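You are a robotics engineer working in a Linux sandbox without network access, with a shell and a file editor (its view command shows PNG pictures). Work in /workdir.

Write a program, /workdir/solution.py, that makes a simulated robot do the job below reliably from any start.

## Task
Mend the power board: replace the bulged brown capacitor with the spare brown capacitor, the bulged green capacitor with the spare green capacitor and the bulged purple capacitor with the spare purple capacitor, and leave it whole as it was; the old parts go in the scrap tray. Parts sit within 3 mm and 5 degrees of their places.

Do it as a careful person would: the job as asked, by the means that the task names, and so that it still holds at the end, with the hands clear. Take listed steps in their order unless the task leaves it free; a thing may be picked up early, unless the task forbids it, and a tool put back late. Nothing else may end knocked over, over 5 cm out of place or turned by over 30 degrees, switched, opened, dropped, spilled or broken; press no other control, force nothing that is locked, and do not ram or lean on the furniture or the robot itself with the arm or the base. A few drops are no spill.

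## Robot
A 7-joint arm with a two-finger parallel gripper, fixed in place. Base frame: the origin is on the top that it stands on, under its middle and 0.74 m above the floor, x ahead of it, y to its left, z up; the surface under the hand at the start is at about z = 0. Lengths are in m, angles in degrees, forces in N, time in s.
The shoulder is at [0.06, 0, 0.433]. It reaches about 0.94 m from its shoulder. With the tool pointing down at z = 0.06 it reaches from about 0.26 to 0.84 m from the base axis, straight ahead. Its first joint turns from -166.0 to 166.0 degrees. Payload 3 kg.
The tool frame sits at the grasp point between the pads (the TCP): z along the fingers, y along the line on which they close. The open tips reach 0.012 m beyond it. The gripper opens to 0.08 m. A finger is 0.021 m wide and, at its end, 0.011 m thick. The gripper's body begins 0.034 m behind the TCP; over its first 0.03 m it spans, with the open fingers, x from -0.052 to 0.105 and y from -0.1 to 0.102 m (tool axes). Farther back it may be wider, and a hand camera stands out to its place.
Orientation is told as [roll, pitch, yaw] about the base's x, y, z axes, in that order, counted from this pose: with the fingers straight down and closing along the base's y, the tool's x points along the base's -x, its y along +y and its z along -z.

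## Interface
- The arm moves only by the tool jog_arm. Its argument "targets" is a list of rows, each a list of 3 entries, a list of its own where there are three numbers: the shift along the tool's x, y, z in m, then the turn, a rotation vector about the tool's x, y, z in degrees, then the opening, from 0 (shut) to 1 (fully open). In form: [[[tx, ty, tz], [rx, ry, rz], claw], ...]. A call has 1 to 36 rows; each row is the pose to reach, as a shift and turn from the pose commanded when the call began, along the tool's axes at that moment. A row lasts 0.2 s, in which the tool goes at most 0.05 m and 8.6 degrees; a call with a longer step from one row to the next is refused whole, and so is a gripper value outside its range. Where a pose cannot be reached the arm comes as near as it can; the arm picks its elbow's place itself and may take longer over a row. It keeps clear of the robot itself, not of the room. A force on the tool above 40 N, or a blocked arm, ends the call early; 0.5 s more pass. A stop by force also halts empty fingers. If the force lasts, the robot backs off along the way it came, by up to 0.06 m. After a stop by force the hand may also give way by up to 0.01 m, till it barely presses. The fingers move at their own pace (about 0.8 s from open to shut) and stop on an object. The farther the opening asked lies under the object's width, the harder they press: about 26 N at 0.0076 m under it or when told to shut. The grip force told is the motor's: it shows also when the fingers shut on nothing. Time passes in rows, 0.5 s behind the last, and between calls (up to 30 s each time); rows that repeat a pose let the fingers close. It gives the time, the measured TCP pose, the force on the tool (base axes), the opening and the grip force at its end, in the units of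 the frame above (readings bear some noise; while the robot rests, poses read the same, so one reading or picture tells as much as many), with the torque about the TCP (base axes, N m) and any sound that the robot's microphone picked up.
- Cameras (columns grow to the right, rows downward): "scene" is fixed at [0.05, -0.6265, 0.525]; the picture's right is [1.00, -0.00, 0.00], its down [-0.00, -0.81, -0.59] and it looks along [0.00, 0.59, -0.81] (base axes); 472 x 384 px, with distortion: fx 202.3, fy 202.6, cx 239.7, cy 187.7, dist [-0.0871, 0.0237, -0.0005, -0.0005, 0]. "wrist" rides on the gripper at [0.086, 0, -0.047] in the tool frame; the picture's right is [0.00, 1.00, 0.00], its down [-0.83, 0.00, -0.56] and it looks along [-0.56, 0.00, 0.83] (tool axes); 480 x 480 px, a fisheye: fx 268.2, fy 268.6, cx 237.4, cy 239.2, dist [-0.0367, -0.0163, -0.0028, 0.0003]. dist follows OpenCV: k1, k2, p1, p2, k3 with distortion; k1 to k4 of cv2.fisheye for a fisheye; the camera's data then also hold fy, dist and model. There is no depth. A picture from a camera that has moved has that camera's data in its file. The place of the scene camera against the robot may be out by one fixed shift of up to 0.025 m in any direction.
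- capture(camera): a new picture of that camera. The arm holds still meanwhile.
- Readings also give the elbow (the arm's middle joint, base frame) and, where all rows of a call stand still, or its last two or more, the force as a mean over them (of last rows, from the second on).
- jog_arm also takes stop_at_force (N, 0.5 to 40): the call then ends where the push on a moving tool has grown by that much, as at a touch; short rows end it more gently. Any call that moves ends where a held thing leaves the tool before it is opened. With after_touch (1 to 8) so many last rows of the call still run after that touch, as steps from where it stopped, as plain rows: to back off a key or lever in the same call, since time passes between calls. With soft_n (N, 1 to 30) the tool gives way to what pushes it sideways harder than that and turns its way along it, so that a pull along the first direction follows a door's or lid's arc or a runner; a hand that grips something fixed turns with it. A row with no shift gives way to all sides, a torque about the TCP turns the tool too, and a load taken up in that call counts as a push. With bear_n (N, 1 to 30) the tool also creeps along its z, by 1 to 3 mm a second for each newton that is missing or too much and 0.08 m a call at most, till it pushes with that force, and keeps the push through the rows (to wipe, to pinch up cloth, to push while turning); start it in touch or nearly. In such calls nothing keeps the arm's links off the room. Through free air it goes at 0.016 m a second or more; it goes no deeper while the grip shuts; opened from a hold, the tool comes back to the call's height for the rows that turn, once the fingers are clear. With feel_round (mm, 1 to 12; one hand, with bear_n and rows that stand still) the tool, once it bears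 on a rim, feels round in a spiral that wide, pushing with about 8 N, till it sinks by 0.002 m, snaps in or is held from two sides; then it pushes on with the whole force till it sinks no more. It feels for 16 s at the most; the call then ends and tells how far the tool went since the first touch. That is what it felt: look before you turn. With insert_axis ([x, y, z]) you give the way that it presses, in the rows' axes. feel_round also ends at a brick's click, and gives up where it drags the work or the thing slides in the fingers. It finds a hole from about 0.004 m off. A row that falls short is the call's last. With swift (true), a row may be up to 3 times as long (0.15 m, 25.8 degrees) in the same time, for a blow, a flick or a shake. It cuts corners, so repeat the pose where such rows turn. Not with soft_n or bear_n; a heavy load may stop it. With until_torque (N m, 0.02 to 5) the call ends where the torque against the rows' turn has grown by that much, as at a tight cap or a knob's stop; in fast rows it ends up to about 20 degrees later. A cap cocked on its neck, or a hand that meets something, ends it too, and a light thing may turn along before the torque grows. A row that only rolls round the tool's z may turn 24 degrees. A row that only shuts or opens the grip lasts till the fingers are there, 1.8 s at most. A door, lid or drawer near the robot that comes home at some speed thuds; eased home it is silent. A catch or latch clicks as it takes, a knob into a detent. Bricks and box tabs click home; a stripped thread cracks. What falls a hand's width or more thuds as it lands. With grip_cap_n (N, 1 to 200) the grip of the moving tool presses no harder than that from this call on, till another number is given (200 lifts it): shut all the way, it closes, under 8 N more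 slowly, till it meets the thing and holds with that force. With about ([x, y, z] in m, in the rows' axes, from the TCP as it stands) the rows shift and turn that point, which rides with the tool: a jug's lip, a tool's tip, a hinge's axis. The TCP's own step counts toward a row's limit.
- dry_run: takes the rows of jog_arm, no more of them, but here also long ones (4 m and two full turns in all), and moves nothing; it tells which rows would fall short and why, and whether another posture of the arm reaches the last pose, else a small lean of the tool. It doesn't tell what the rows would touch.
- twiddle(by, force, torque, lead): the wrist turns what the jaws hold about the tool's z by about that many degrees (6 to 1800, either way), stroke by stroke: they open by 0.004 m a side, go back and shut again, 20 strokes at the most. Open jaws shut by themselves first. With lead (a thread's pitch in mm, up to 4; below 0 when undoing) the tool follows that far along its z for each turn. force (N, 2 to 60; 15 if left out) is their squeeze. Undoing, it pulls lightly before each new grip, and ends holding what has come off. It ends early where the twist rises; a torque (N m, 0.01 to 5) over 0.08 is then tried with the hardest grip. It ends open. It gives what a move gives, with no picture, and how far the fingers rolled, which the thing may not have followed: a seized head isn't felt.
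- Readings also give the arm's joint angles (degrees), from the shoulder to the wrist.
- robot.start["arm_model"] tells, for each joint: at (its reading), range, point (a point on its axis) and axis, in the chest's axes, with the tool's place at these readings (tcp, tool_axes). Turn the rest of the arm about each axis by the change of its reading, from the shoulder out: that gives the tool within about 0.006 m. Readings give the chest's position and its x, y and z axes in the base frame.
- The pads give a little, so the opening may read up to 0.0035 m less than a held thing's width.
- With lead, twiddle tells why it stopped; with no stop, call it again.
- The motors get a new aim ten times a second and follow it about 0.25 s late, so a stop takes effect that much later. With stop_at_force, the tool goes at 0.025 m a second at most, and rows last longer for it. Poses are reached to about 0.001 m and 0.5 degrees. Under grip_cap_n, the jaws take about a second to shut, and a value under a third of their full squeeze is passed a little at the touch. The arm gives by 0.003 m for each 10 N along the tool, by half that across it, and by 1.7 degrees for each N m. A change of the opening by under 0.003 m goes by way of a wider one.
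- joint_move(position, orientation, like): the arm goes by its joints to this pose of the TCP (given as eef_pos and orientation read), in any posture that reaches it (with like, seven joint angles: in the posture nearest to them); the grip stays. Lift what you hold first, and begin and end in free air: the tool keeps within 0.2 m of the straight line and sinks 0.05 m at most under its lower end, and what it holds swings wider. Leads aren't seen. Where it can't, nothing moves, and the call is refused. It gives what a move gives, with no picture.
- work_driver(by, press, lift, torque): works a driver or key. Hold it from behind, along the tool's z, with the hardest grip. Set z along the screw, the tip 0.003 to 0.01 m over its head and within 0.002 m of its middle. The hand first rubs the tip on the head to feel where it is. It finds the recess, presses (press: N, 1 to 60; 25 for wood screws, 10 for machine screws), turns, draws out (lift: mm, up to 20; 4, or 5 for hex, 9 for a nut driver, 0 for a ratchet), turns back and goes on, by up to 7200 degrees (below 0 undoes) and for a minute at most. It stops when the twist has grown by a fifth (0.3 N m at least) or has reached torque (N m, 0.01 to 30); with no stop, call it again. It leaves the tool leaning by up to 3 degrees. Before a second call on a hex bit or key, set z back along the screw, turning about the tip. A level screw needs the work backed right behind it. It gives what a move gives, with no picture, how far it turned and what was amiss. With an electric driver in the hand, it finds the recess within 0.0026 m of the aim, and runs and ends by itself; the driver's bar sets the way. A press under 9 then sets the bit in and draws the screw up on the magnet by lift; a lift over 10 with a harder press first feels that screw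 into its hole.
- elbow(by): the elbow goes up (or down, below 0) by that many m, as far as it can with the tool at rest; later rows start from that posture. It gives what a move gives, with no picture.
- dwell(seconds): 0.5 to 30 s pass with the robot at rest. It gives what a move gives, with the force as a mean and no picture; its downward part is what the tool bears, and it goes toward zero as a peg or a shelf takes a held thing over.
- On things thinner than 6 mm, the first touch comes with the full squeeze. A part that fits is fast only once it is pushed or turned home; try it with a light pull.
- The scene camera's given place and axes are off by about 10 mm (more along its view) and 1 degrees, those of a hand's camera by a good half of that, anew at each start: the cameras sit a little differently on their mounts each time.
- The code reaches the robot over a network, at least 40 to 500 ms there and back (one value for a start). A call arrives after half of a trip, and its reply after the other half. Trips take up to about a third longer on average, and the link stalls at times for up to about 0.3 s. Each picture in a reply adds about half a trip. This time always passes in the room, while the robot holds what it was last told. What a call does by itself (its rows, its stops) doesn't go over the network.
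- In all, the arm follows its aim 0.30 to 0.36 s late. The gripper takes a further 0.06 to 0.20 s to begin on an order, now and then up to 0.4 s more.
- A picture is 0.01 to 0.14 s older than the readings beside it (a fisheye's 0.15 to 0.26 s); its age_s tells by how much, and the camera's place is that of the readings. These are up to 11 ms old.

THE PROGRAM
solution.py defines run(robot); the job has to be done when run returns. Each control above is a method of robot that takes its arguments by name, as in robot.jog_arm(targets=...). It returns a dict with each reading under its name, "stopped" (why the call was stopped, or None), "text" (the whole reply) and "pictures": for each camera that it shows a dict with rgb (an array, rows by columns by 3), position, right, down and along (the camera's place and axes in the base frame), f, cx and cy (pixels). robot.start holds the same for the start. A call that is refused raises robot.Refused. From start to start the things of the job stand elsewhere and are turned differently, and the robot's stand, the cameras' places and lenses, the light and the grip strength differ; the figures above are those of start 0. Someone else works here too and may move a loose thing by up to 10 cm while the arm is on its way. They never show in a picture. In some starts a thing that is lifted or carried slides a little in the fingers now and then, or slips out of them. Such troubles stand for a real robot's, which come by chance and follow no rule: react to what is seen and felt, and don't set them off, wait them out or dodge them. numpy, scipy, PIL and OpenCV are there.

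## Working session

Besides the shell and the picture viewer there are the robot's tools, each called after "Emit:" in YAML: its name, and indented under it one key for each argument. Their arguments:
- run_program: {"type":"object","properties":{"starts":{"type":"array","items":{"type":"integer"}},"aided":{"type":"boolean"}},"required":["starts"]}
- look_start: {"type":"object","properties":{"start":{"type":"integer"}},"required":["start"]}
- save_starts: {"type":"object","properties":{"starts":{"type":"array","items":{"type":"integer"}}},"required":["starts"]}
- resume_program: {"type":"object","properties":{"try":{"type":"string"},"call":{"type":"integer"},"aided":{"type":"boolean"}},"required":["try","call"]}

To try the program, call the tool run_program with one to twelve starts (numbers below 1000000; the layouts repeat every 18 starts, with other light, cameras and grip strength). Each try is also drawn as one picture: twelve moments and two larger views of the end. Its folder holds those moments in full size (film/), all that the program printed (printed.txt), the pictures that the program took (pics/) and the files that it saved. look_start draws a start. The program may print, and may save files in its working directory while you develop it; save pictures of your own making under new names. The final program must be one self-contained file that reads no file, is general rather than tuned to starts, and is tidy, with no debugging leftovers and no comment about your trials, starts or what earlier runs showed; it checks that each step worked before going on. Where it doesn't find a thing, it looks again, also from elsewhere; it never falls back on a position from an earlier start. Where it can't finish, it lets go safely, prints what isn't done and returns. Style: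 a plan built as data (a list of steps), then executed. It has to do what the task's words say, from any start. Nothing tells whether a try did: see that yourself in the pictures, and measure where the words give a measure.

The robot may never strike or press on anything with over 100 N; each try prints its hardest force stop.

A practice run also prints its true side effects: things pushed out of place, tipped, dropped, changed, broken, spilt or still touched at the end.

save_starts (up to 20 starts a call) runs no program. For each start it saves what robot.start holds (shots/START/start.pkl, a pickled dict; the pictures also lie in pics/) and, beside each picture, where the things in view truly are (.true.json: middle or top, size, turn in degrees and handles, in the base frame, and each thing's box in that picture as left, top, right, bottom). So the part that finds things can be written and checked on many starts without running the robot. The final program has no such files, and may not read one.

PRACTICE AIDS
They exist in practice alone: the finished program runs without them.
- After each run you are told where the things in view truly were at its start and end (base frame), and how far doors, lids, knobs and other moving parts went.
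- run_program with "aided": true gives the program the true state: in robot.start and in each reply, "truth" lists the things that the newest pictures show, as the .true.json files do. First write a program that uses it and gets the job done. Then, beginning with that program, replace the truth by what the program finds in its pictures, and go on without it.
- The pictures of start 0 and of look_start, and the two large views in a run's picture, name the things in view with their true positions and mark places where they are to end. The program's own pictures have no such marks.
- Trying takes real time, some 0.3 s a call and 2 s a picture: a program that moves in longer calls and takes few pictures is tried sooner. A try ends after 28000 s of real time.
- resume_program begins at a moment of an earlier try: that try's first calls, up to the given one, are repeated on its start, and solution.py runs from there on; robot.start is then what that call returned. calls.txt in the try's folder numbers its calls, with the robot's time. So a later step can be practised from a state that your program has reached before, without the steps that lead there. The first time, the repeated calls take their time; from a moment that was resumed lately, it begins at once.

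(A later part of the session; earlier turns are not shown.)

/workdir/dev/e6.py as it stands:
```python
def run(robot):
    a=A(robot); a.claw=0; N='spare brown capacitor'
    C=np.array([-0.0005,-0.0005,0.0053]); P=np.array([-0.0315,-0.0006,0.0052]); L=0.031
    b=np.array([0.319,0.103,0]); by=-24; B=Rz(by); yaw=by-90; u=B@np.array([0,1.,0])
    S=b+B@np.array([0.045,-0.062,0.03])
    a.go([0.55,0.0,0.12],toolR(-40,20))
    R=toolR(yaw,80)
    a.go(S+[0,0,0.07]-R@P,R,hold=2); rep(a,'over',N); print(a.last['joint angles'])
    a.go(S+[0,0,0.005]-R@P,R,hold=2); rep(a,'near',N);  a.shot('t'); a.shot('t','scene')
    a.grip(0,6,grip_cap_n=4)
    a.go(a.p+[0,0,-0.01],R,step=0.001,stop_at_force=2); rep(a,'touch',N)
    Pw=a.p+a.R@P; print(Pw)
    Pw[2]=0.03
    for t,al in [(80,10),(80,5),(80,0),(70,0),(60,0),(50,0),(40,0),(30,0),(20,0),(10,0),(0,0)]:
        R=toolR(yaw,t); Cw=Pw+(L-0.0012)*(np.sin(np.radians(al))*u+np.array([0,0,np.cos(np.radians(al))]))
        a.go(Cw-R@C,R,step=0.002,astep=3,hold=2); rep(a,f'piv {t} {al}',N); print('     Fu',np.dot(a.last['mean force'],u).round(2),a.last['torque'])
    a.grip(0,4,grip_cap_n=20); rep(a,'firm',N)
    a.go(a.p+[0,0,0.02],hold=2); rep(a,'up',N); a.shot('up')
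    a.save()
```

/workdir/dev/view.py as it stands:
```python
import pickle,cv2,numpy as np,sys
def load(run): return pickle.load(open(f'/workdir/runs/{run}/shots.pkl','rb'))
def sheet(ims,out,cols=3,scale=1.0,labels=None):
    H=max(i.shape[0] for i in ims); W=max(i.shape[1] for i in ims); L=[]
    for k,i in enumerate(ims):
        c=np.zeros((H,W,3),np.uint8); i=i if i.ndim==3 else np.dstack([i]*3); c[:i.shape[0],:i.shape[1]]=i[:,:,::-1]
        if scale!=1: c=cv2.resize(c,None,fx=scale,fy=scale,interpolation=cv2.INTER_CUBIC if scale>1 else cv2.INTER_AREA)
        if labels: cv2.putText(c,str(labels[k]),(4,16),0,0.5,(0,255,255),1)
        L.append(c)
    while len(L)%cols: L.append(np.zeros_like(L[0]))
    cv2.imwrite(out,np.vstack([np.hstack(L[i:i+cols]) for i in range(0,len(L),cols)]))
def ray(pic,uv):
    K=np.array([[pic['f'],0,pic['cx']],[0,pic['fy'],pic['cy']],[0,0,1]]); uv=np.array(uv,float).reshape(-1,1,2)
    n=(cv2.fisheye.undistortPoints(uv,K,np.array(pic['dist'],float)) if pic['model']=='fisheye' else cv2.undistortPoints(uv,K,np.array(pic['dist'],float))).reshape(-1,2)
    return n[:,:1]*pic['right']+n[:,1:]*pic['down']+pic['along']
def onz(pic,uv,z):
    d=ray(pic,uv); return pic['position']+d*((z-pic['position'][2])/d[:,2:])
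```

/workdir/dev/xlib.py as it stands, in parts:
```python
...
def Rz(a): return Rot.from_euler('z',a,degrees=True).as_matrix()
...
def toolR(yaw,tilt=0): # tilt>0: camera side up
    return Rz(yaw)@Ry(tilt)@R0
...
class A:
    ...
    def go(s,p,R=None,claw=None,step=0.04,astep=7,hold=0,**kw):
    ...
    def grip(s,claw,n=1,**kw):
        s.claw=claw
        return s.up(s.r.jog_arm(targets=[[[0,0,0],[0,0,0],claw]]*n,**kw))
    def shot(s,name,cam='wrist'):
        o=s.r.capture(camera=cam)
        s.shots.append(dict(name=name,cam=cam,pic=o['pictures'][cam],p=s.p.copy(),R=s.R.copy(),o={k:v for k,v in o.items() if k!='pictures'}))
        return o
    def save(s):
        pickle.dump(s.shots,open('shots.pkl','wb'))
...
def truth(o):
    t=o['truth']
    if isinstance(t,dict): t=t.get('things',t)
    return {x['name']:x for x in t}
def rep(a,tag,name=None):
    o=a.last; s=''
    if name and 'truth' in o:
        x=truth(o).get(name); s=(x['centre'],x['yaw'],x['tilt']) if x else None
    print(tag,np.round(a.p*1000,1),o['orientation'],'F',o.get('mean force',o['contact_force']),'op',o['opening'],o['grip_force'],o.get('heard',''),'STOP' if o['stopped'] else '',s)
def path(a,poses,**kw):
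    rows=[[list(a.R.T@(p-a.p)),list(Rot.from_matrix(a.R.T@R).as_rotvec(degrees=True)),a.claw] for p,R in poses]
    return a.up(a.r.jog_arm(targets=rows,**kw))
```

View /workdir/start0/pics/000_scene.png

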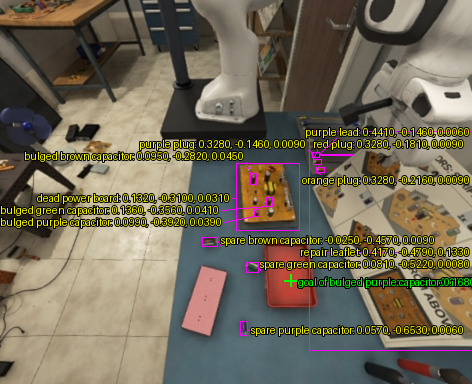

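View /workdir/start0/pics/000_wrist.png

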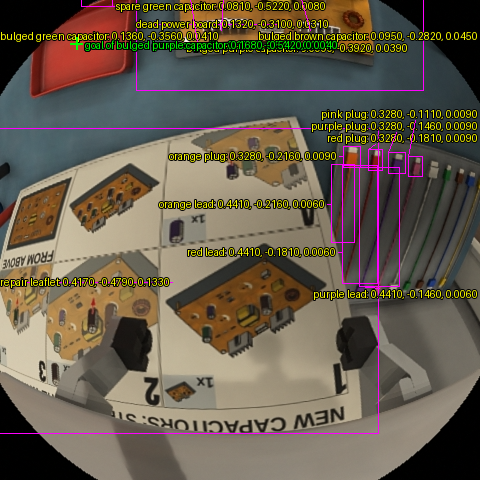

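```bash
cd /workdir; python3 - <<'E'
import json,glob,pickle,numpy as np
for s in range(18):
    T={}
    for f in glob.glob(f'shots/{s}/pics/*.true.json'):
        for t in json.load(open(f))['things']: T[t['name']]=t
    if s==0: print(json.dumps(T['spare brown capacitor'])); print(list(T))
    st=pickle.load(open(f'shots/{s}/start.pkl','rb'))
    out=[f'{s:2d} eef {np.round(st["eef_pos"],2)}']
    for n in ['dead power board','scrap tray','spares tray','spare brown capacitor','spare green capacitor','spare purple capacitor','repair leaflet']:
        t=T.get(n)
        if t: out.append(f"{n.split()[-2][:5]}({t['centre'][0]:.3f},{t['centre'][1]:.3f} y{t.get('yaw')})")
        else: out.append(n.split()[-2][:5]+'?')
    print(' '.join(out))
print(st['arm_model'])
E
cd dev; python3 - <<'E'
from view import *
ims=[pickle.load(open(f'/workdir/shots/{s}/start.pkl','rb'))['pictures']['scene']['rgb'] for s in range(18)]
sheet(ims,'../v/a.png',cols=5,scale=0.8,labels=list(range(18)))
E
```

```text
{"name": "spare brown capacitor", "centre": [-0.025, -0.457, 0.009], "size": [0.018, 0.018, 0.038], "yaw": 95.0, "tilt": 90, "foot_top_z": [-0.001, 0.019], "box": [202, 237, 217, 246]}
['dead power board', 'spare brown capacitor', 'spare green capacitor', 'spare purple capacitor', 'bulged brown capacitor', 'bulged green capacitor', 'bulged purple capacitor', 'scrap', 'repair leaflet', 'orange plug', 'red plug', 'orange lead', 'red lead', 'purple plug', 'purple lead', 'pink plug']
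 0 eef [ 0.34 -0.35  0.25] power(0.132,-0.310 y-88.0) scrap? spare? brown(-0.025,-0.457 y95.0) green(0.081,-0.522 y-114.0) purpl(0.057,-0.653 y5.0) repai(0.417,-0.479 y-80.0)
 1 eef [0.17 0.51 0.28] power(0.276,0.129 y22.0) scrap(0.418,0.410 y36.0) spare? brown(0.607,0.282 y-49.0) green(0.524,0.257 y29.0) purpl(0.587,0.340 y-93.0) repai(0.169,0.516 y40.0)
 2 eef [0.49 0.13 0.35] power(0.304,-0.003 y-19.0) scrap(0.570,0.069 y-24.0) spare(0.552,-0.136 y6.0) brown(0.698,-0.089 y180.0) green(0.484,-0.149 y-55.0) purpl(0.632,-0.053 y-173.0) repai(0.472,0.301 y-5.0)
 3 eef [ 0.33 -0.42  0.36] power(0.233,-0.183 y-46.0) scrap(0.417,-0.323 y-49.0) spare(0.339,-0.460 y-48.0) brown(0.200,-0.361 y-30.0) green(0.034,-0.301 y129.0) purpl(0.276,-0.518 y17.0) repai(0.505,-0.105 y-49.0)
 4 eef [0.54 0.12 0.28] power(0.304,-0.046 y8.0) scrap(0.569,0.054 y-1.0) spare(0.603,-0.078 y4.0) brown(0.464,0.087 y-92.0) green(0.538,-0.181 y-151.0) purpl(0.458,-0.186 y157.0) repai(0.478,0.262 y8.0)
 5 eef [ 0.39 -0.24  0.3 ] power(0.297,0.108 y-24.0) scrap? spare(0.562,0.011 y5.0) brown(0.459,-0.021 y-19.0) green(0.724,0.064 y37.0) purpl(0.422,-0.048 y-91.0) repai?
 6 eef [0.47 0.12 0.34] power(0.328,0.121 y-22.0) scrap(0.599,0.162 y2.0) spare(0.555,0.003 y0.0) brown(0.579,0.069 y-22.0) green(0.619,-0.068 y172.0) purpl(0.391,-0.032 y-15.0) repai(0.483,0.385 y4.0)
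 7 eef [0.46 0.21 0.34] power(0.298,0.020 y-13.0) scrap(0.526,0.048 y13.0) spare? brown(0.697,-0.048 y-95.0) green(0.680,-0.182 y-118.0) purpl(0.778,-0.008 y-16.0) repai(0.472,0.282 y6.0)
 8 eef [ 0.47 -0.1   0.35] power(0.310,0.024 y34.0) scrap(0.569,0.096 y7.0) spare(0.574,-0.042 y4.0) brown(0.586,-0.118 y-59.0) green(0.531,-0.127 y-117.0) purpl(0.709,-0.033 y149.0) repai?
 9 eef [ 0.46 -0.24  0.31] power(0.300,0.088 y-4.0) scrap? spare(0.607,0.006 y2.0) brown(0.506,0.004 y-36.0) green(0.576,0.040 y-70.0) purpl(0.457,-0.018 y-90.0) repai?
10 eef [0.46 0.32 0.3 ] power(0.321,0.029 y22.0) scrap? spare? brown(0.526,-0.162 y-85.0) green(0.690,-0.095 y-149.0) purpl(0.771,-0.044 y-45.0) repai(0.482,0.296 y-7.0)
11 eef [0.52 0.1  0.26] power(0.319,0.103 y-24.0) scrap(0.591,0.143 y-19.0) spare(0.552,-0.025 y-2.0) brown(0.697,0.046 y122.0) green(0.669,-0.079 y161.0) purpl(0.348,-0.067 y156.0) repai(0.471,0.385 y1.0)
12 eef [ 0.33 -0.37  0.34] power(0.276,-0.156 y-77.0) scrap(0.517,-0.274 y-32.0) spare(0.395,-0.390 y-45.0) brown(0.419,-0.527 y133.0) green(0.382,-0.328 y-107.0) purpl(0.430,-0.353 y-4.0) repai?
13 eef [0.46 0.   0.34] power(0.279,0.171 y20.0) scrap? spare(0.484,0.293 y55.0) brown(0.568,0.404 y-145.0) green(0.568,0.312 y-129.0) purpl(0.618,0.353 y-176.0) repai?
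14 eef [ 0.47 -0.1   0.29] power(0.300,-0.010 y-3.0) scrap(0.598,0.040 y-4.0) spare(0.555,-0.097 y0.0) brown(0.462,-0.148 y-51.0) green(0.474,-0.013 y94.0) purpl(0.538,-0.186 y48.0) repai?
15 eef [0.48 0.03 0.3 ] power(0.314,-0.056 y-25.0) scrap(0.604,0.064 y21.0) spare(0.611,-0.095 y14.0) brown(0.734,-0.166 y-108.0) green(0.709,-0.091 y107.0) purpl(0.691,-0.048 y95.0) repai(0.483,0.292 y-5.0)
16 eef [0.52 0.18 0.33] power(0.320,0.073 y26.0) scrap(0.583,0.174 y13.0) spare(0.558,0.023 y-1.0) brown(0.586,-0.065 y69.0) green(0.644,-0.080 y179.0) purpl(0.665,0.044 y85.0) repai(0.475,0.384 y6.0)
17 eef [ 0.44 -0.05  0.27] power(0.212,-0.204 y-79.0) scrap? spare? brown(0.391,-0.570 y-104.0) green(0.253,-0.388 y74.0) purpl(0.284,-0.499 y77.0) repai(0.557,-0.123 y-40.0)
{'at': [-7.4, -9.95, 0.1, 158.66, 0.03, 31.3, -7.33], 'range': [[-164.0, 164.0], [-99.0, 99.0], [-164.0, 164.0], [6.0, 174.0], [-164.0, 164.0], [-33.0, 179.0], [-209.0, 119.0]], 'point': [[0.06, 0.0, 0.0], [0.06, 0.0, 0.0], [0.0058, 0.007, 0.3113], [0.0864, -0.0033, 0.3255], [0.3542, -0.0377, 0.0403], [0.3542, -0.0377, 0.0403], [0.4415, -0.0489, -0.0667]], 'axis': [[0.0, 0.0, 1.0], [0.1287, 0.9917, 0.0], [-0.1714, 0.0223, 0.9849], [0.127, 0.9919, -0.0003], [0.5152, -0.0662, -0.8545], [0.1275, 0.9918, 0.0], [0.0, 0.0, -1.0]], 'slides': [False, False, False, False, False, False, False], 'tcp': [0.4415, -0.0489, -0.1667], 'tool_axes': [[-1.0, 0.0, 0.0], [0.0, 1.0, 0.0], [0.0, 0.0, -1.0]]}
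```

View /workdir/v/a.png

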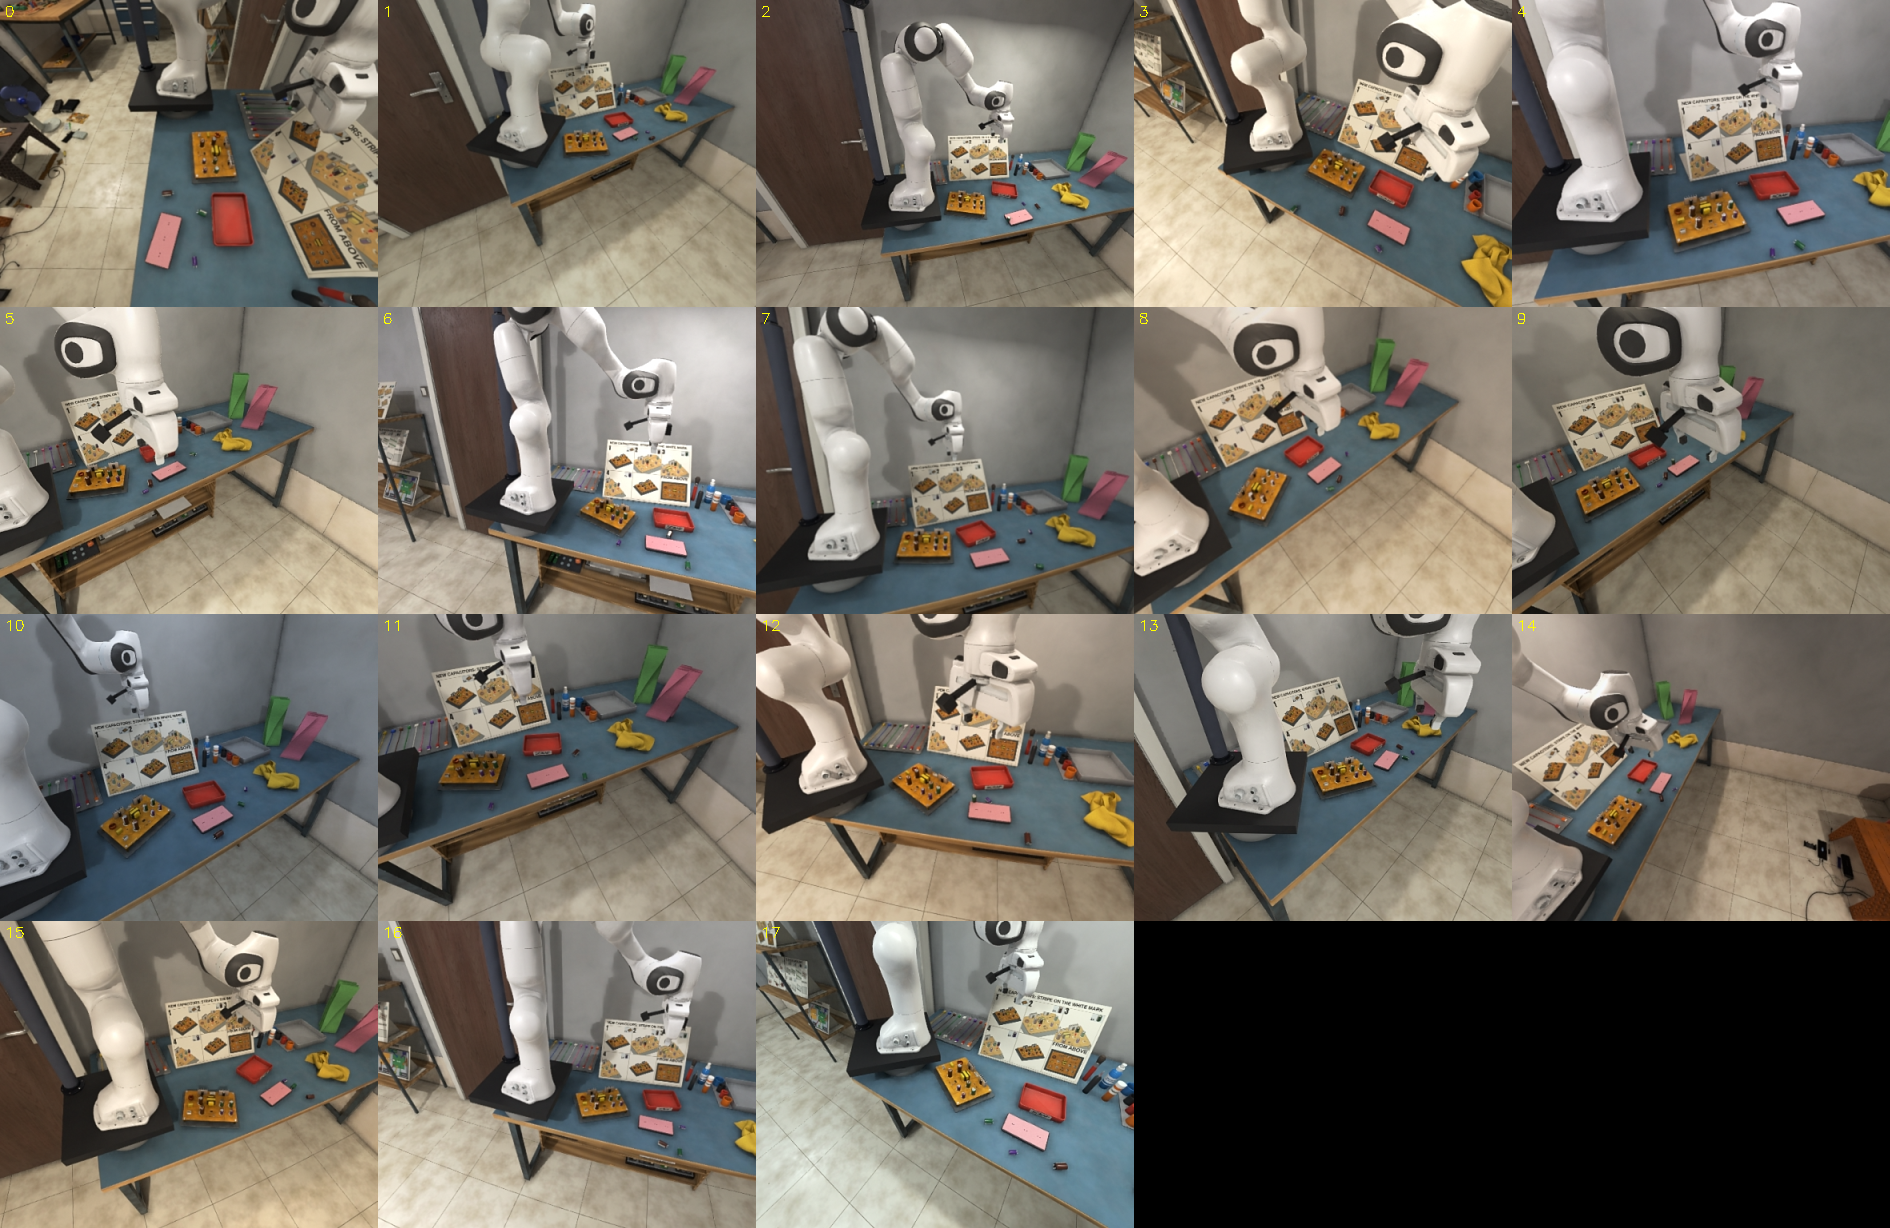

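```bash
cd /workdir; cat dev/e9.py; cat runs/011_start4/printed.txt | cut -c1-220 | tail -30; python3 - <<'E'
import json,glob
for s in range(18):
    T={}
    for f in glob.glob(f'shots/{s}/pics/*.true.json'):
        for t in json.load(open(f))['things']: T[t['name']]=t
    print(s,[(T[n]['centre'][2],T[n]['foot_top_z']) for n in ['spare brown capacitor','spare purple capacitor','dead power board'] if n in T], T['bulged green capacitor']['yaw'] if 'bulged green capacitor' in T else None, T.get('scrap'))
E
```

```text
def run(robot):
    a=A(robot); T=truth(robot.start)
    cp,cR=a.p.copy(),a.R.copy()
    def cmd(p,R,hold=0,step=0.04,tag=''):
        nonlocal cp,cR
        d=cR.T@(np.array(p)-cp); rv=Rot.from_matrix(cR.T@R).as_rotvec(degrees=True)
        n=max(1,int(np.ceil(max(np.linalg.norm(d)/step,np.linalg.norm(rv)/7))))
        rows=[[list(d*k/n),list(rv*k/n),1] for k in range(1,n+1)]; rows+=[rows[-1]]*hold
        a.up(robot.jog_arm(targets=rows)); cp,cR=np.array(p,float),R
        s=f'{tag} e {((a.p-cp)*1000).round(1)} {Rot.from_matrix(a.R@cR.T).as_rotvec(degrees=True).round(1)}'
        p1=a.p; a.up(robot.dwell(seconds=0.5)); print(s,' drift',((a.p-p1)*1000).round(1))
    def shot(n):
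        o=a.shot(n); p=o['pictures']['wrist']; print('     cam',(a.R.T@(p['position']-a.p)*1000).round(1),(a.R.T@p['along']).round(4),(a.R.T@p['right']).round(4))
    cmd(a.p+[0,0,0.08],a.R)
    b=np.array(T['dead power board']['centre']); by=T['dead power board']['yaw']; b[2]=0.03
    for dist,yaw,tilt,off in [(0.3,0,34,0),(0.2,0,34,0),(0.2,90,20,0),(0.2,170,10,0),(0.2,170,-10,0.03),(0.2,80,0,0),(0.2,-10,0,0),(0.2,-80,20,0),(0.16,-80,30,0.04)]:
        R=toolR(by+yaw,tilt); ax=R@np.array([-0.5625,0,0.8268])
        cmd(b+Rz(by)@np.array([off,0,0])-ax*dist-R@CAM,R,tag=f'{dist} {yaw} {tilt}'); shot('cal')
    q=np.array([0.36,-0.04,0.09]); R=toolR(by)
    cmd(q+[0,0,0.03],R)
    for k in range(6): cmd(q-[0,0,0.002*k],R,tag='down')
    q=cp.copy()
    for k in [1,2,3,4,5,6,5,4,3,2,1,0]: cmd(q+[0.0005*k,0,0],R,tag=f'x{k}')
    for k in [1,2,3,4,5,6,5,4,3,2,1,0]: cmd(q+[0,0.0005*k,0],R,tag=f'y{k}')
    for k in range(3): cmd(q,R,hold=3,tag='same')
    shot('near'); shot('near')
    a.save()
down e [-71.2   1.7  30.6] [ -6.6 -13.   65.3]  drift [0.  0.1 0. ]
x1 e [-70.4   2.7  30.5] [ -6.6 -13.   65.3]  drift [-0.1  0.   0. ]
x2 e [-71.    2.7  30.5] [ -6.6 -13.   65.3]  drift [0. 0. 0.]
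x3 e [-71.3   3.7  30.5] [ -6.6 -13.   65.3]  drift [ 0.  -0.1  0. ]
x4 e [-71.8   3.6  30.5] [ -6.6 -13.   65.3]  drift [0. 0. 0.]
x5 e [-72.2   4.9  30.4] [ -6.6 -13.   65.3]  drift [ 0.  -0.1  0. ]
x6 e [-72.7   4.8  30.4] [ -6.6 -13.   65.3]  drift [0. 0. 0.]
x5 e [-72.2   4.8  30.4] [ -6.6 -13.   65.3]  drift [0. 0. 0.]
x4 e [-71.9   3.8  30.5] [ -6.6 -13.   65.3]  drift [0. 0. 0.]
x3 e [-71.4   3.8  30.5] [ -6.6 -13.   65.3]  drift [0. 0. 0.]
x2 e [-70.9   3.8  30.5] [ -6.6 -13.   65.3]  drift [0. 0. 0.]
x1 e [-70.4   2.6  30.4] [ -6.6 -13.   65.3]  drift [0.1 0.  0. ]
x0 e [-70.8   2.9  30.3] [ -6.6 -13.   65.3]  drift [0. 0. 0.]
y1 e [-70.8   2.4  30.3] [ -6.6 -13.   65.3]  drift [0. 0. 0.]
y2 e [-70.8   1.9  30.3] [ -6.6 -13.   65.3]  drift [0. 0. 0.]
y3 e [-71.7   1.4  30.3] [ -6.6 -13.   65.3]  drift [ 0.  -0.1  0. ]
y4 e [-71.7   0.8  30.3] [ -6.6 -13.   65.3]  drift [0. 0. 0.]
y5 e [-73.    0.5  30.2] [ -6.6 -13.   65.3]  drift [0. 0. 0.]
y6 e [-73.    0.   30.2] [ -6.6 -13.   65.3]  drift [0. 0. 0.]
y5 e [-73.    0.5  30.2] [ -6.6 -13.   65.3]  drift [0. 0. 0.]
y4 e [-73.    1.   30.2] [ -6.6 -13.   65.3]  drift [0. 0. 0.]
y3 e [-72.    1.4  30.2] [ -6.6 -13.   65.3]  drift [0. 0. 0.]
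y2 e [-72.    1.9  30.2] [ -6.6 -13.   65.3]  drift [0. 0. 0.]
y1 e [-70.8   2.3  30.2] [ -6.6 -13.   65.3]  drift [0. 0. 0.]
y0 e [-70.8   2.8  30.2] [ -6.6 -13.   65.3]  drift [0. 0. 0.]
same e [-70.8   2.8  30.2] [ -6.6 -13.   65.3]  drift [0. 0. 0.]
same e [-70.8   2.8  30.2] [ -6.6 -13.   65.3]  drift [0. 0. 0.]
same e [-70.8   2.8  30.2] [ -6.6 -13.   65.3]  drift [0. 0. 0.]
     cam [ 86.3   1.4 -47.2] [-0.564  -0.0017  0.8258] [-0.0013  1.      0.0012]
     cam [ 86.3   1.4 -47.2] [-0.564  -0.0017  0.8257] [-0.0013  1.      0.0012]
0 [(0.009, [-0.001, 0.019]), (0.006, [-0.001, 0.014]), (0.031, [0.0, 0.062])] -88.0 {'name': 'scrap', 'top': [0.168, -0.542, 0.004], 'size': [0.144, 0.104], 'yaw': -92.0}
1 [(0.009, [-0.001, 0.019]), (0.006, [-0.001, 0.014]), (0.031, [0.0, 0.062])] 22.0 {'name': 'scrap', 'top': [0.418, 0.41, 0.004], 'size': [0.144, 0.104], 'yaw': 36.0}
2 [(0.009, [-0.001, 0.019]), (0.006, [-0.001, 0.014]), (0.031, [0.0, 0.062])] -19.0 {'name': 'scrap', 'top': [0.57, 0.069, 0.004], 'size': [0.144, 0.104], 'yaw': -24.0}
3 [(0.009, [-0.001, 0.019]), (0.006, [-0.001, 0.014]), (0.031, [0.0, 0.062])] -46.0 {'name': 'scrap', 'top': [0.417, -0.323, 0.004], 'size': [0.144, 0.104], 'yaw': -49.0}
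4 [(0.009, [-0.001, 0.019]), (0.006, [-0.001, 0.014]), (0.031, [0.0, 0.062])] 8.0 {'name': 'scrap', 'top': [0.569, 0.054, 0.004], 'size': [0.144, 0.104], 'yaw': -1.0}
5 [(0.009, [-0.001, 0.019]), (0.006, [-0.001, 0.014]), (0.031, [0.0, 0.062])] -24.0 {'name': 'scrap', 'top': [0.589, 0.175, 0.004], 'size': [0.144, 0.104], 'yaw': -9.0}
6 [(0.009, [-0.001, 0.019]), (0.006, [-0.001, 0.014]), (0.031, [0.0, 0.062])] -22.0 {'name': 'scrap', 'top': [0.599, 0.162, 0.004], 'size': [0.144, 0.104], 'yaw': 2.0}
7 [(0.009, [0.0, 0.018]), (0.007, [-0.002, 0.015]), (0.031, [0.0, 0.062])] -13.0 {'name': 'scrap', 'top': [0.526, 0.048, 0.004], 'size': [0.144, 0.104], 'yaw': 13.0}
8 [(0.009, [-0.001, 0.019]), (0.007, [0.0, 0.013]), (0.031, [0.0, 0.062])] 34.0 {'name': 'scrap', 'top': [0.569, 0.096, 0.004], 'size': [0.144, 0.104], 'yaw': 7.0}
9 [(0.009, [-0.001, 0.019]), (0.006, [-0.001, 0.014]), (0.031, [0.0, 0.062])] -4.0 {'name': 'scrap', 'top': [0.525, 0.175, 0.004], 'size': [0.144, 0.104], 'yaw': 0.0}
10 [(0.009, [-0.001, 0.019]), (0.007, [-0.002, 0.016]), (0.031, [0.0, 0.062])] 22.0 {'name': 'scrap', 'top': [0.598, 0.024, 0.004], 'size': [0.144, 0.104], 'yaw': 168.0}
11 [(0.009, [-0.001, 0.019]), (0.006, [-0.001, 0.014]), (0.031, [0.0, 0.062])] -24.0 {'name': 'scrap', 'top': [0.591, 0.143, 0.004], 'size': [0.144, 0.104], 'yaw': -19.0}
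12 [(0.009, [-0.001, 0.019]), (0.006, [-0.001, 0.014]), (0.031, [0.0, 0.062])] -77.0 {'name': 'scrap', 'top': [0.517, -0.274, 0.004], 'size': [0.144, 0.104], 'yaw': -32.0}
13 [(0.009, [-0.001, 0.019]), (0.007, [-0.002, 0.015]), (0.031, [0.0, 0.062])] 20.0 {'name': 'scrap', 'top': [0.42, 0.42, 0.004], 'size': [0.144, 0.104], 'yaw': 46.0}
14 [(0.009, [-0.001, 0.019]), (0.006, [-0.001, 0.014]), (0.031, [0.0, 0.062])] -3.0 {'name': 'scrap', 'top': [0.598, 0.04, 0.004], 'size': [0.144, 0.104], 'yaw': -4.0}
15 [(0.009, [-0.001, 0.019]), (0.006, [-0.001, 0.014]), (0.031, [0.0, 0.062])] -25.0 {'name': 'scrap', 'top': [0.604, 0.064, 0.004], 'size': [0.144, 0.104], 'yaw': 21.0}
16 [(0.009, [-0.001, 0.019]), (0.006, [-0.001, 0.014]), (0.031, [0.0, 0.062])] 26.0 {'name': 'scrap', 'top': [0.583, 0.174, 0.004], 'size': [0.144, 0.104], 'yaw': 13.0}
17 [(0.009, [-0.001, 0.019]), (0.006, [-0.001, 0.014]), (0.031, [0.0, 0.062])] -79.0 {'name': 'scrap', 'top': [0.464, -0.371, 0.004], 'size': [0.144, 0.104], 'yaw': -41.0}
```

```bash
cd /workdir/dev; cat > e10.py <<'E'
def exact(a,p,R,tag=''):
    p=np.array(p,float)
    for k in range(4):
        d=a.R.T@(p-a.p); rv=Rot.from_matrix(a.R.T@R).as_rotvec(degrees=True)
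        if np.linalg.norm(d)<0.0003 and np.linalg.norm(rv)<0.3: break
        if np.linalg.norm(d)>0.02 or np.linalg.norm(rv)>5: a.go(p,R); continue
        up=a.R.T@np.array([0,0,0.004])
        a.up(a.r.jog_arm(targets=[[list(d+up),list(rv),a.claw]]*2+[[list(d),list(rv),a.claw]]*2))
        print('  exact',tag,((a.p-p)*1000).round(1),Rot.from_matrix(a.R@R.T).as_rotvec(degrees=True).round(1))
def dry(a,poses):
    rows=[[list(a.R.T@(np.array(p)-a.p)),list(Rot.from_matrix(a.R.T@R).as_rotvec(degrees=True)),a.claw] for p,R in poses]
    o=a.r.dry_run(targets=rows); print('DRY',{k:v for k,v in o.items() if k not in('truth','pictures')}); return o
def run(robot):
    a=A(robot); T=truth(robot.start)
    a.go(a.p+[0,0,0.1])
    by=T['dead power board']['yaw']; o=np.array(T['bulged brown capacitor']['centre']); 
    for y in (0,90,180,-90): dry(a,[([o[0],o[1],0.2],toolR(by+y)),([o[0],o[1],0.056],toolR(by+y))])
    R=toolR(by+90)
    a.go([o[0],o[1],0.2],R,claw=0.4); exact(a,[o[0],o[1],0.085],R); a.shot('old'); a.go([o[0],o[1],0.058],R,step=0.01,stop_at_force=5); rep(a,'down'); a.grip(0); rep(a,'grip','bulged brown capacitor'); print(a.last['joint angles'])
    a.go(a.p+[0,0,0.02],step=0.005); rep(a,'pull','bulged brown capacitor'); a.go(a.p+[0,0,0.06]); a.shot('oldheld')
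    t=np.array(T['scrap']['top']); a.go([t[0],t[1],0.14],toolR(0)); a.go([t[0],t[1],0.05]); a.go([t[0],t[1],0.02],step=0.01,stop_at_force=3); rep(a,'tray','bulged brown capacitor'); a.grip(0.5); a.go(a.p+[0,0,0.1]); rep(a,'left','bulged brown capacitor'); a.shot('tray')
    n='spare brown capacitor'; s=truth(a.last).get(n,T[n]); c=np.array(s['centre']); d=s['yaw']-90
    u=Rz(d)[:,0]; R=toolR(d+180); g=c-u*0.003
    a.go([g[0],g[1],0.14],R,claw=0.42); a.shot('spare'); a.go([g[0],g[1],0.04]); a.shot('spare'); a.go([g[0],g[1],0.0145],step=0.01,stop_at_force=5); a.grip(0); rep(a,'grip',n); a.shot('held'); z0=a.p[2]
    a.go(a.p+[0,0,0.08]); R=toolR(-90); e=-0.213
    q=np.array([0.60,e+0.006+0.016,0.1]); a.go(q,R); print(a.last['joint angles']); a.shot('edge'); a.go([q[0],q[1],0.025]); a.go([q[0],q[1],z0-0.002],step=0.005,stop_at_force=3); rep(a,'laid',n)
    a.grip(0.3); rep(a,'open',n); a.shot('laid')
    P=[(np.array([q[0],q[1]-0.011*k/15,0.019]),toolR(-90,6*k)) for k in range(16)]
    dry(a,P); path(a,P); rep(a,'swung',n); print(a.last['joint angles']); a.shot('swung'); a.shot('swung','scene')
    exact(a,P[-1][0],P[-1][1]); a.go(a.p-[0,0,0.012],P[-1][1],step=0.004,stop_at_force=3); rep(a,'touch',n); a.up(robot.dwell(seconds=0.5)); rep(a,'touch',n); a.shot('touch')
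    a.go(a.p+[0,0,0.002]); rep(a,'up',n); a.grip(0); rep(a,'grip',n); a.shot('gripped')
    a.go(a.p+[0,0,0.08]); a.go(a.p,toolR(-90)); rep(a,'upright',n); print(a.last['joint angles']); a.shot('upright')
    a.save()
E
cat xlib.py e10.py > ../solution.py
```

```text
(no output)
```

Emit:
run_program:
  starts: [4]
  aided: true

```text
start 4: the program ran to its end; ended at 70 s after 53 calls; force stops 0; side effects: rc new brown is still touched; picture: runs/012_start4/film.png
truly, at the start (base frame, m): dead power board middle [0.304, -0.046, 0.031], turned 8.0 degrees; spare brown capacitor middle [0.464, 0.087, 0.009], turned -92.0 degrees; spare green capacitor middle [0.538, -0.181, 0.008], turned -151.0 degrees; spare purple capacitor middle [0.458, -0.186, 0.006], turned 157.0 degrees; bulged brown capacitor middle [0.279, -0.085, 0.045], turned 8.0 degrees; bulged green capacitor middle [0.349, -0.038, 0.041], turned 8.0 degrees; bulged purple capacitor middle [0.388, -0.071, 0.039], turned 8.0 degrees; scrap top [0.569, 0.054, 0.004], turned -1.0 degrees; repair leaflet middle [0.478, 0.262, 0.133], turned 8.0 degrees; scrap tray middle [0.569, 0.054, 0.014], turned -1.0 degrees; dust blower middle [0.735, 0.213, 0.059], turned 180.0 degrees; dusting brush middle [0.73, 0.283, 0.065], turned 180.0 degrees; spares tray middle [0.603, -0.078, 0.007], turned 4.0 degrees; swab tube middle [0.805, 0.213, 0.047], turned 0.0 degrees; screen spray middle [0.8, 0.283, 0.062], turned 0.0 degrees; orange plug middle [0.216, 0.228, 0.009], turned 0.0 degrees
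truly, at the end (base frame, m): dead power board middle [0.304, -0.046, 0.031], turned 8.0 degrees; spare brown capacitor middle [0.597, -0.201, 0.09], turned -172.0 degrees; spare green capacitor middle [0.538, -0.181, 0.008], turned -151.0 degrees; spare purple capacitor middle [0.458, -0.186, 0.006], turned 157.0 degrees; bulged brown capacitor middle [0.587, 0.05, 0.013], turned -103.0 degrees; bulged green capacitor middle [0.349, -0.038, 0.041], turned 8.0 degrees; bulged purple capacitor middle [0.388, -0.071, 0.039], turned 8.0 degrees; scrap top [0.569, 0.054, 0.004], turned -1.0 degrees; spares tray middle [0.603, -0.078, 0.007], turned 4.0 degrees; scrap tray middle [0.569, 0.054, 0.014], turned -1.0 degrees; yellow screen cloth middle [0.949, -0.049, 0.019]; dust blower middle [0.735, 0.213, 0.059], turned 180.0 degrees
.2  0.7] [-0.1 -0.  -0.2]
  exact  [ 0.6  0.  -0.5] [-0.1 -0.   0.3]
  exact  [-0.7  0.1 -0.1] [-0.1 -0.   0.3]
down [279.1 -85.3  58.7] [0.0, 0.1, 97.8] F [0.3, 1.1, -0.3] op 0.0324 0.0   
grip [279.3 -85.3  58.7] [0.5, -0.1, 97.8] F [0.11, -0.12, 0.0] op 0.0166 38.1   ([0.279, -0.085, 0.045], 8.0, 1)
[-93.4, -74.1, 128.7, 164.7, 123.6, 65.1, -177.9]
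pull [279.  -85.6  78.6] [0.5, -0.1, 97.8] F [0.3, -0.9, 0.5] op 0.0166 38.3 pop  ([0.279, -0.086, 0.065], 8.0, 1)
tray [569.6  54.2  38.6] [-0.2, -0.2, -0.1] F [1.1, 0.8, 0.1] op 0.0169 38.1  STOP ([0.57, 0.054, 0.025], -103.0, 0)
left [568.8  53.1 139. ] [-0.2, -0.2, -0.1] F [0.5, 0.1, 0.5] op 0.0399 0.0   ([0.587, 0.05, 0.013], -103.0, 90)
grip [466.9  87.2  15.4] [0.5, 0.2, -2.0] F [0.18, -1.31, 2.63] op 0.0164 38.1   ([0.464, 0.087, 0.009], -92.0, 90)
[-133.8, -81.8, 110.3, 112.5, 90.0, 68.0, 25.3]
laid [ 599.3 -190.6   15.4] [0.2, -0.2, -90.1] F [-1.1, 0.1, 0.1] op 0.0164 38.0  STOP ([0.599, -0.187, 0.009], 180.0, 90)
open [ 599.3 -190.6   15.4] [0.2, -0.2, -90.0] F [-0.13, -0.02, 0.18] op 0.0234 0.0   ([0.599, -0.187, 0.009], 180.0, 90)
DRY {'stopped': None, 'text': 'would fall short: row 10, 11, 12, 13, 14, 15, 16 (row 10: joint 1, 2 at its end (1 is at the shoulder); short by 0.001 m and 5.0 degrees; no clear posture reaches the last pose from here; it does with the tool turned by [-11.0, 0.0, -11.0] degrees about the base axes)', 'would fall short': 'row 10, 11, 12, 13, 14, 15, 16 (row 10: joint 1, 2 at its end (1 is at the shoulder); short by 0.001 m and 5.0 degrees; no clear posture reaches the last pose from here; it does with the tool turned by [-11.0, 0.0, -11.0] degrees about the base axes)'}
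swung [ 599.3 -196.5   19.6] [-0.4, 49.7, -90.4] F [0.2, 0.8, -0.4] op 0.0234 0.1   ([0.599, -0.187, 0.009], 180.0, 90)
[-163.8, -98.6, 109.5, 84.7, 113.2, 117.1, 20.1]
touch [ 597.2 -193.4   21.6] [0.1, 51.1, -90.1] F [0.2, 0.0, -0.6] op 0.0234 0.1   ([0.599, -0.187, 0.009], 180.0, 90)
touch [ 597.2 -193.3   21.6] [0.1, 51.2, -90.1] F [0.14, -0.08, 0.02] op 0.0234 0.0   ([0.599, -0.187, 0.009], 180.0, 90)
up [ 597.3 -193.3   23.3] [0.1, 51.2, -90.1] F [-0.1, 0.3, -0.1] op 0.0234 0.0   ([0.599, -0.187, 0.009], 180.0, 90)
grip [ 597.3 -193.3   23.5] [0.1, 51.2, -90.1] F [0.09, 0.15, 0.3] op 0.0163 38.0   ([0.597, -0.187, 0.009], 180.0, 90)
upright [ 597.7 -193.2  103.7] [0.0, 0.1, -90.3] F [-0.4, 0.4, 0.4] op 0.0163 37.5   ([0.597, -0.201, 0.09], -172.0, 39)
[-133.0, -83.6, 108.7, 112.9, 91.3, 70.3, 25.2]
```

```bash
cd /workdir; head -12 runs/012_start4/printed.txt | cut -c1-600; cd dev; python3 - <<'E'
from view import *
S=load('012_start4')
sheet([s['pic']['rgb'] for s in S],'../v/a.png',cols=5,scale=0.8,labels=[s['name'] for s in S])
E
```

```text
DRY {'stopped': None, 'text': 'would fall short: row 1, 2 (row 1: joint 4 at its end (1 is at the shoulder); short by 0.045 m and 1.0 degrees; another posture of the arm reaches the last pose)', 'would fall short': 'row 1, 2 (row 1: joint 4 at its end (1 is at the shoulder); short by 0.045 m and 1.0 degrees; another posture of the arm reaches the last pose)'}
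DRY {'stopped': None, 'text': 'would fall short: row 1, 2 (row 1: joint 4 at its end (1 is at the shoulder); short by 0.048 m and 12.0 degrees; another posture of the arm reaches the last pose)', 'would fall short': 'row 1, 2 (row 1: joint 4 at its end (1 is at the shoulder); short by 0.048 m and 12.0 degrees; another posture of the arm reaches the last pose)'}
DRY {'stopped': None, 'text': 'would fall short: row 1, 2 (row 1: joint 4 at its end (1 is at the shoulder); short by 0.044 m and 20.0 degrees; another posture of the arm reaches the last pose)', 'would fall short': 'row 1, 2 (row 1: joint 4 at its end (1 is at the shoulder); short by 0.044 m and 20.0 degrees; another posture of the arm reaches the last pose)'}
DRY {'stopped': None, 'text': 'would fall short: row 1, 2 (row 1: joint 4 at its end (1 is at the shoulder); short by 0.046 m and 10.0 degrees; another posture of the arm reaches the last pose)', 'would fall short': 'row 1, 2 (row 1: joint 4 at its end (1 is at the shoulder); short by 0.046 m and 10.0 degrees; another posture of the arm reaches the last pose)'}
  exact  [-0.2  0.2  0.7] [-0.1 -0.  -0.2]
  exact  [ 0.6  0.  -0.5] [-0.1 -0.   0.3]
  exact  [-0.7  0.1 -0.1] [-0.1 -0.   0.3]
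down [279.1 -85.3  58.7] [0.0, 0.1, 97.8] F [0.3, 1.1, -0.3] op 0.0324 0.0   
grip [279.3 -85.3  58.7] [0.5, -0.1, 97.8] F [0.11, -0.12, 0.0] op 0.0166 38.1   ([0.279, -0.085, 0.045], 8.0, 1)
[-93.4, -74.1, 128.7, 164.7, 123.6, 65.1, -177.9]
pull [279.  -85.6  78.6] [0.5, -0.1, 97.8] F [0.3, -0.9, 0.5] op 0.0166 38.3 pop  ([0.279, -0.086, 0.065], 8.0, 1)
tray [569.6  54.2  38.6] [-0.2, -0.2, -0.1] F [1.1, 0.8, 0.1] op 0.0169 38.1  STOP ([0.57, 0.054, 0.025], -103.0, 0)
```

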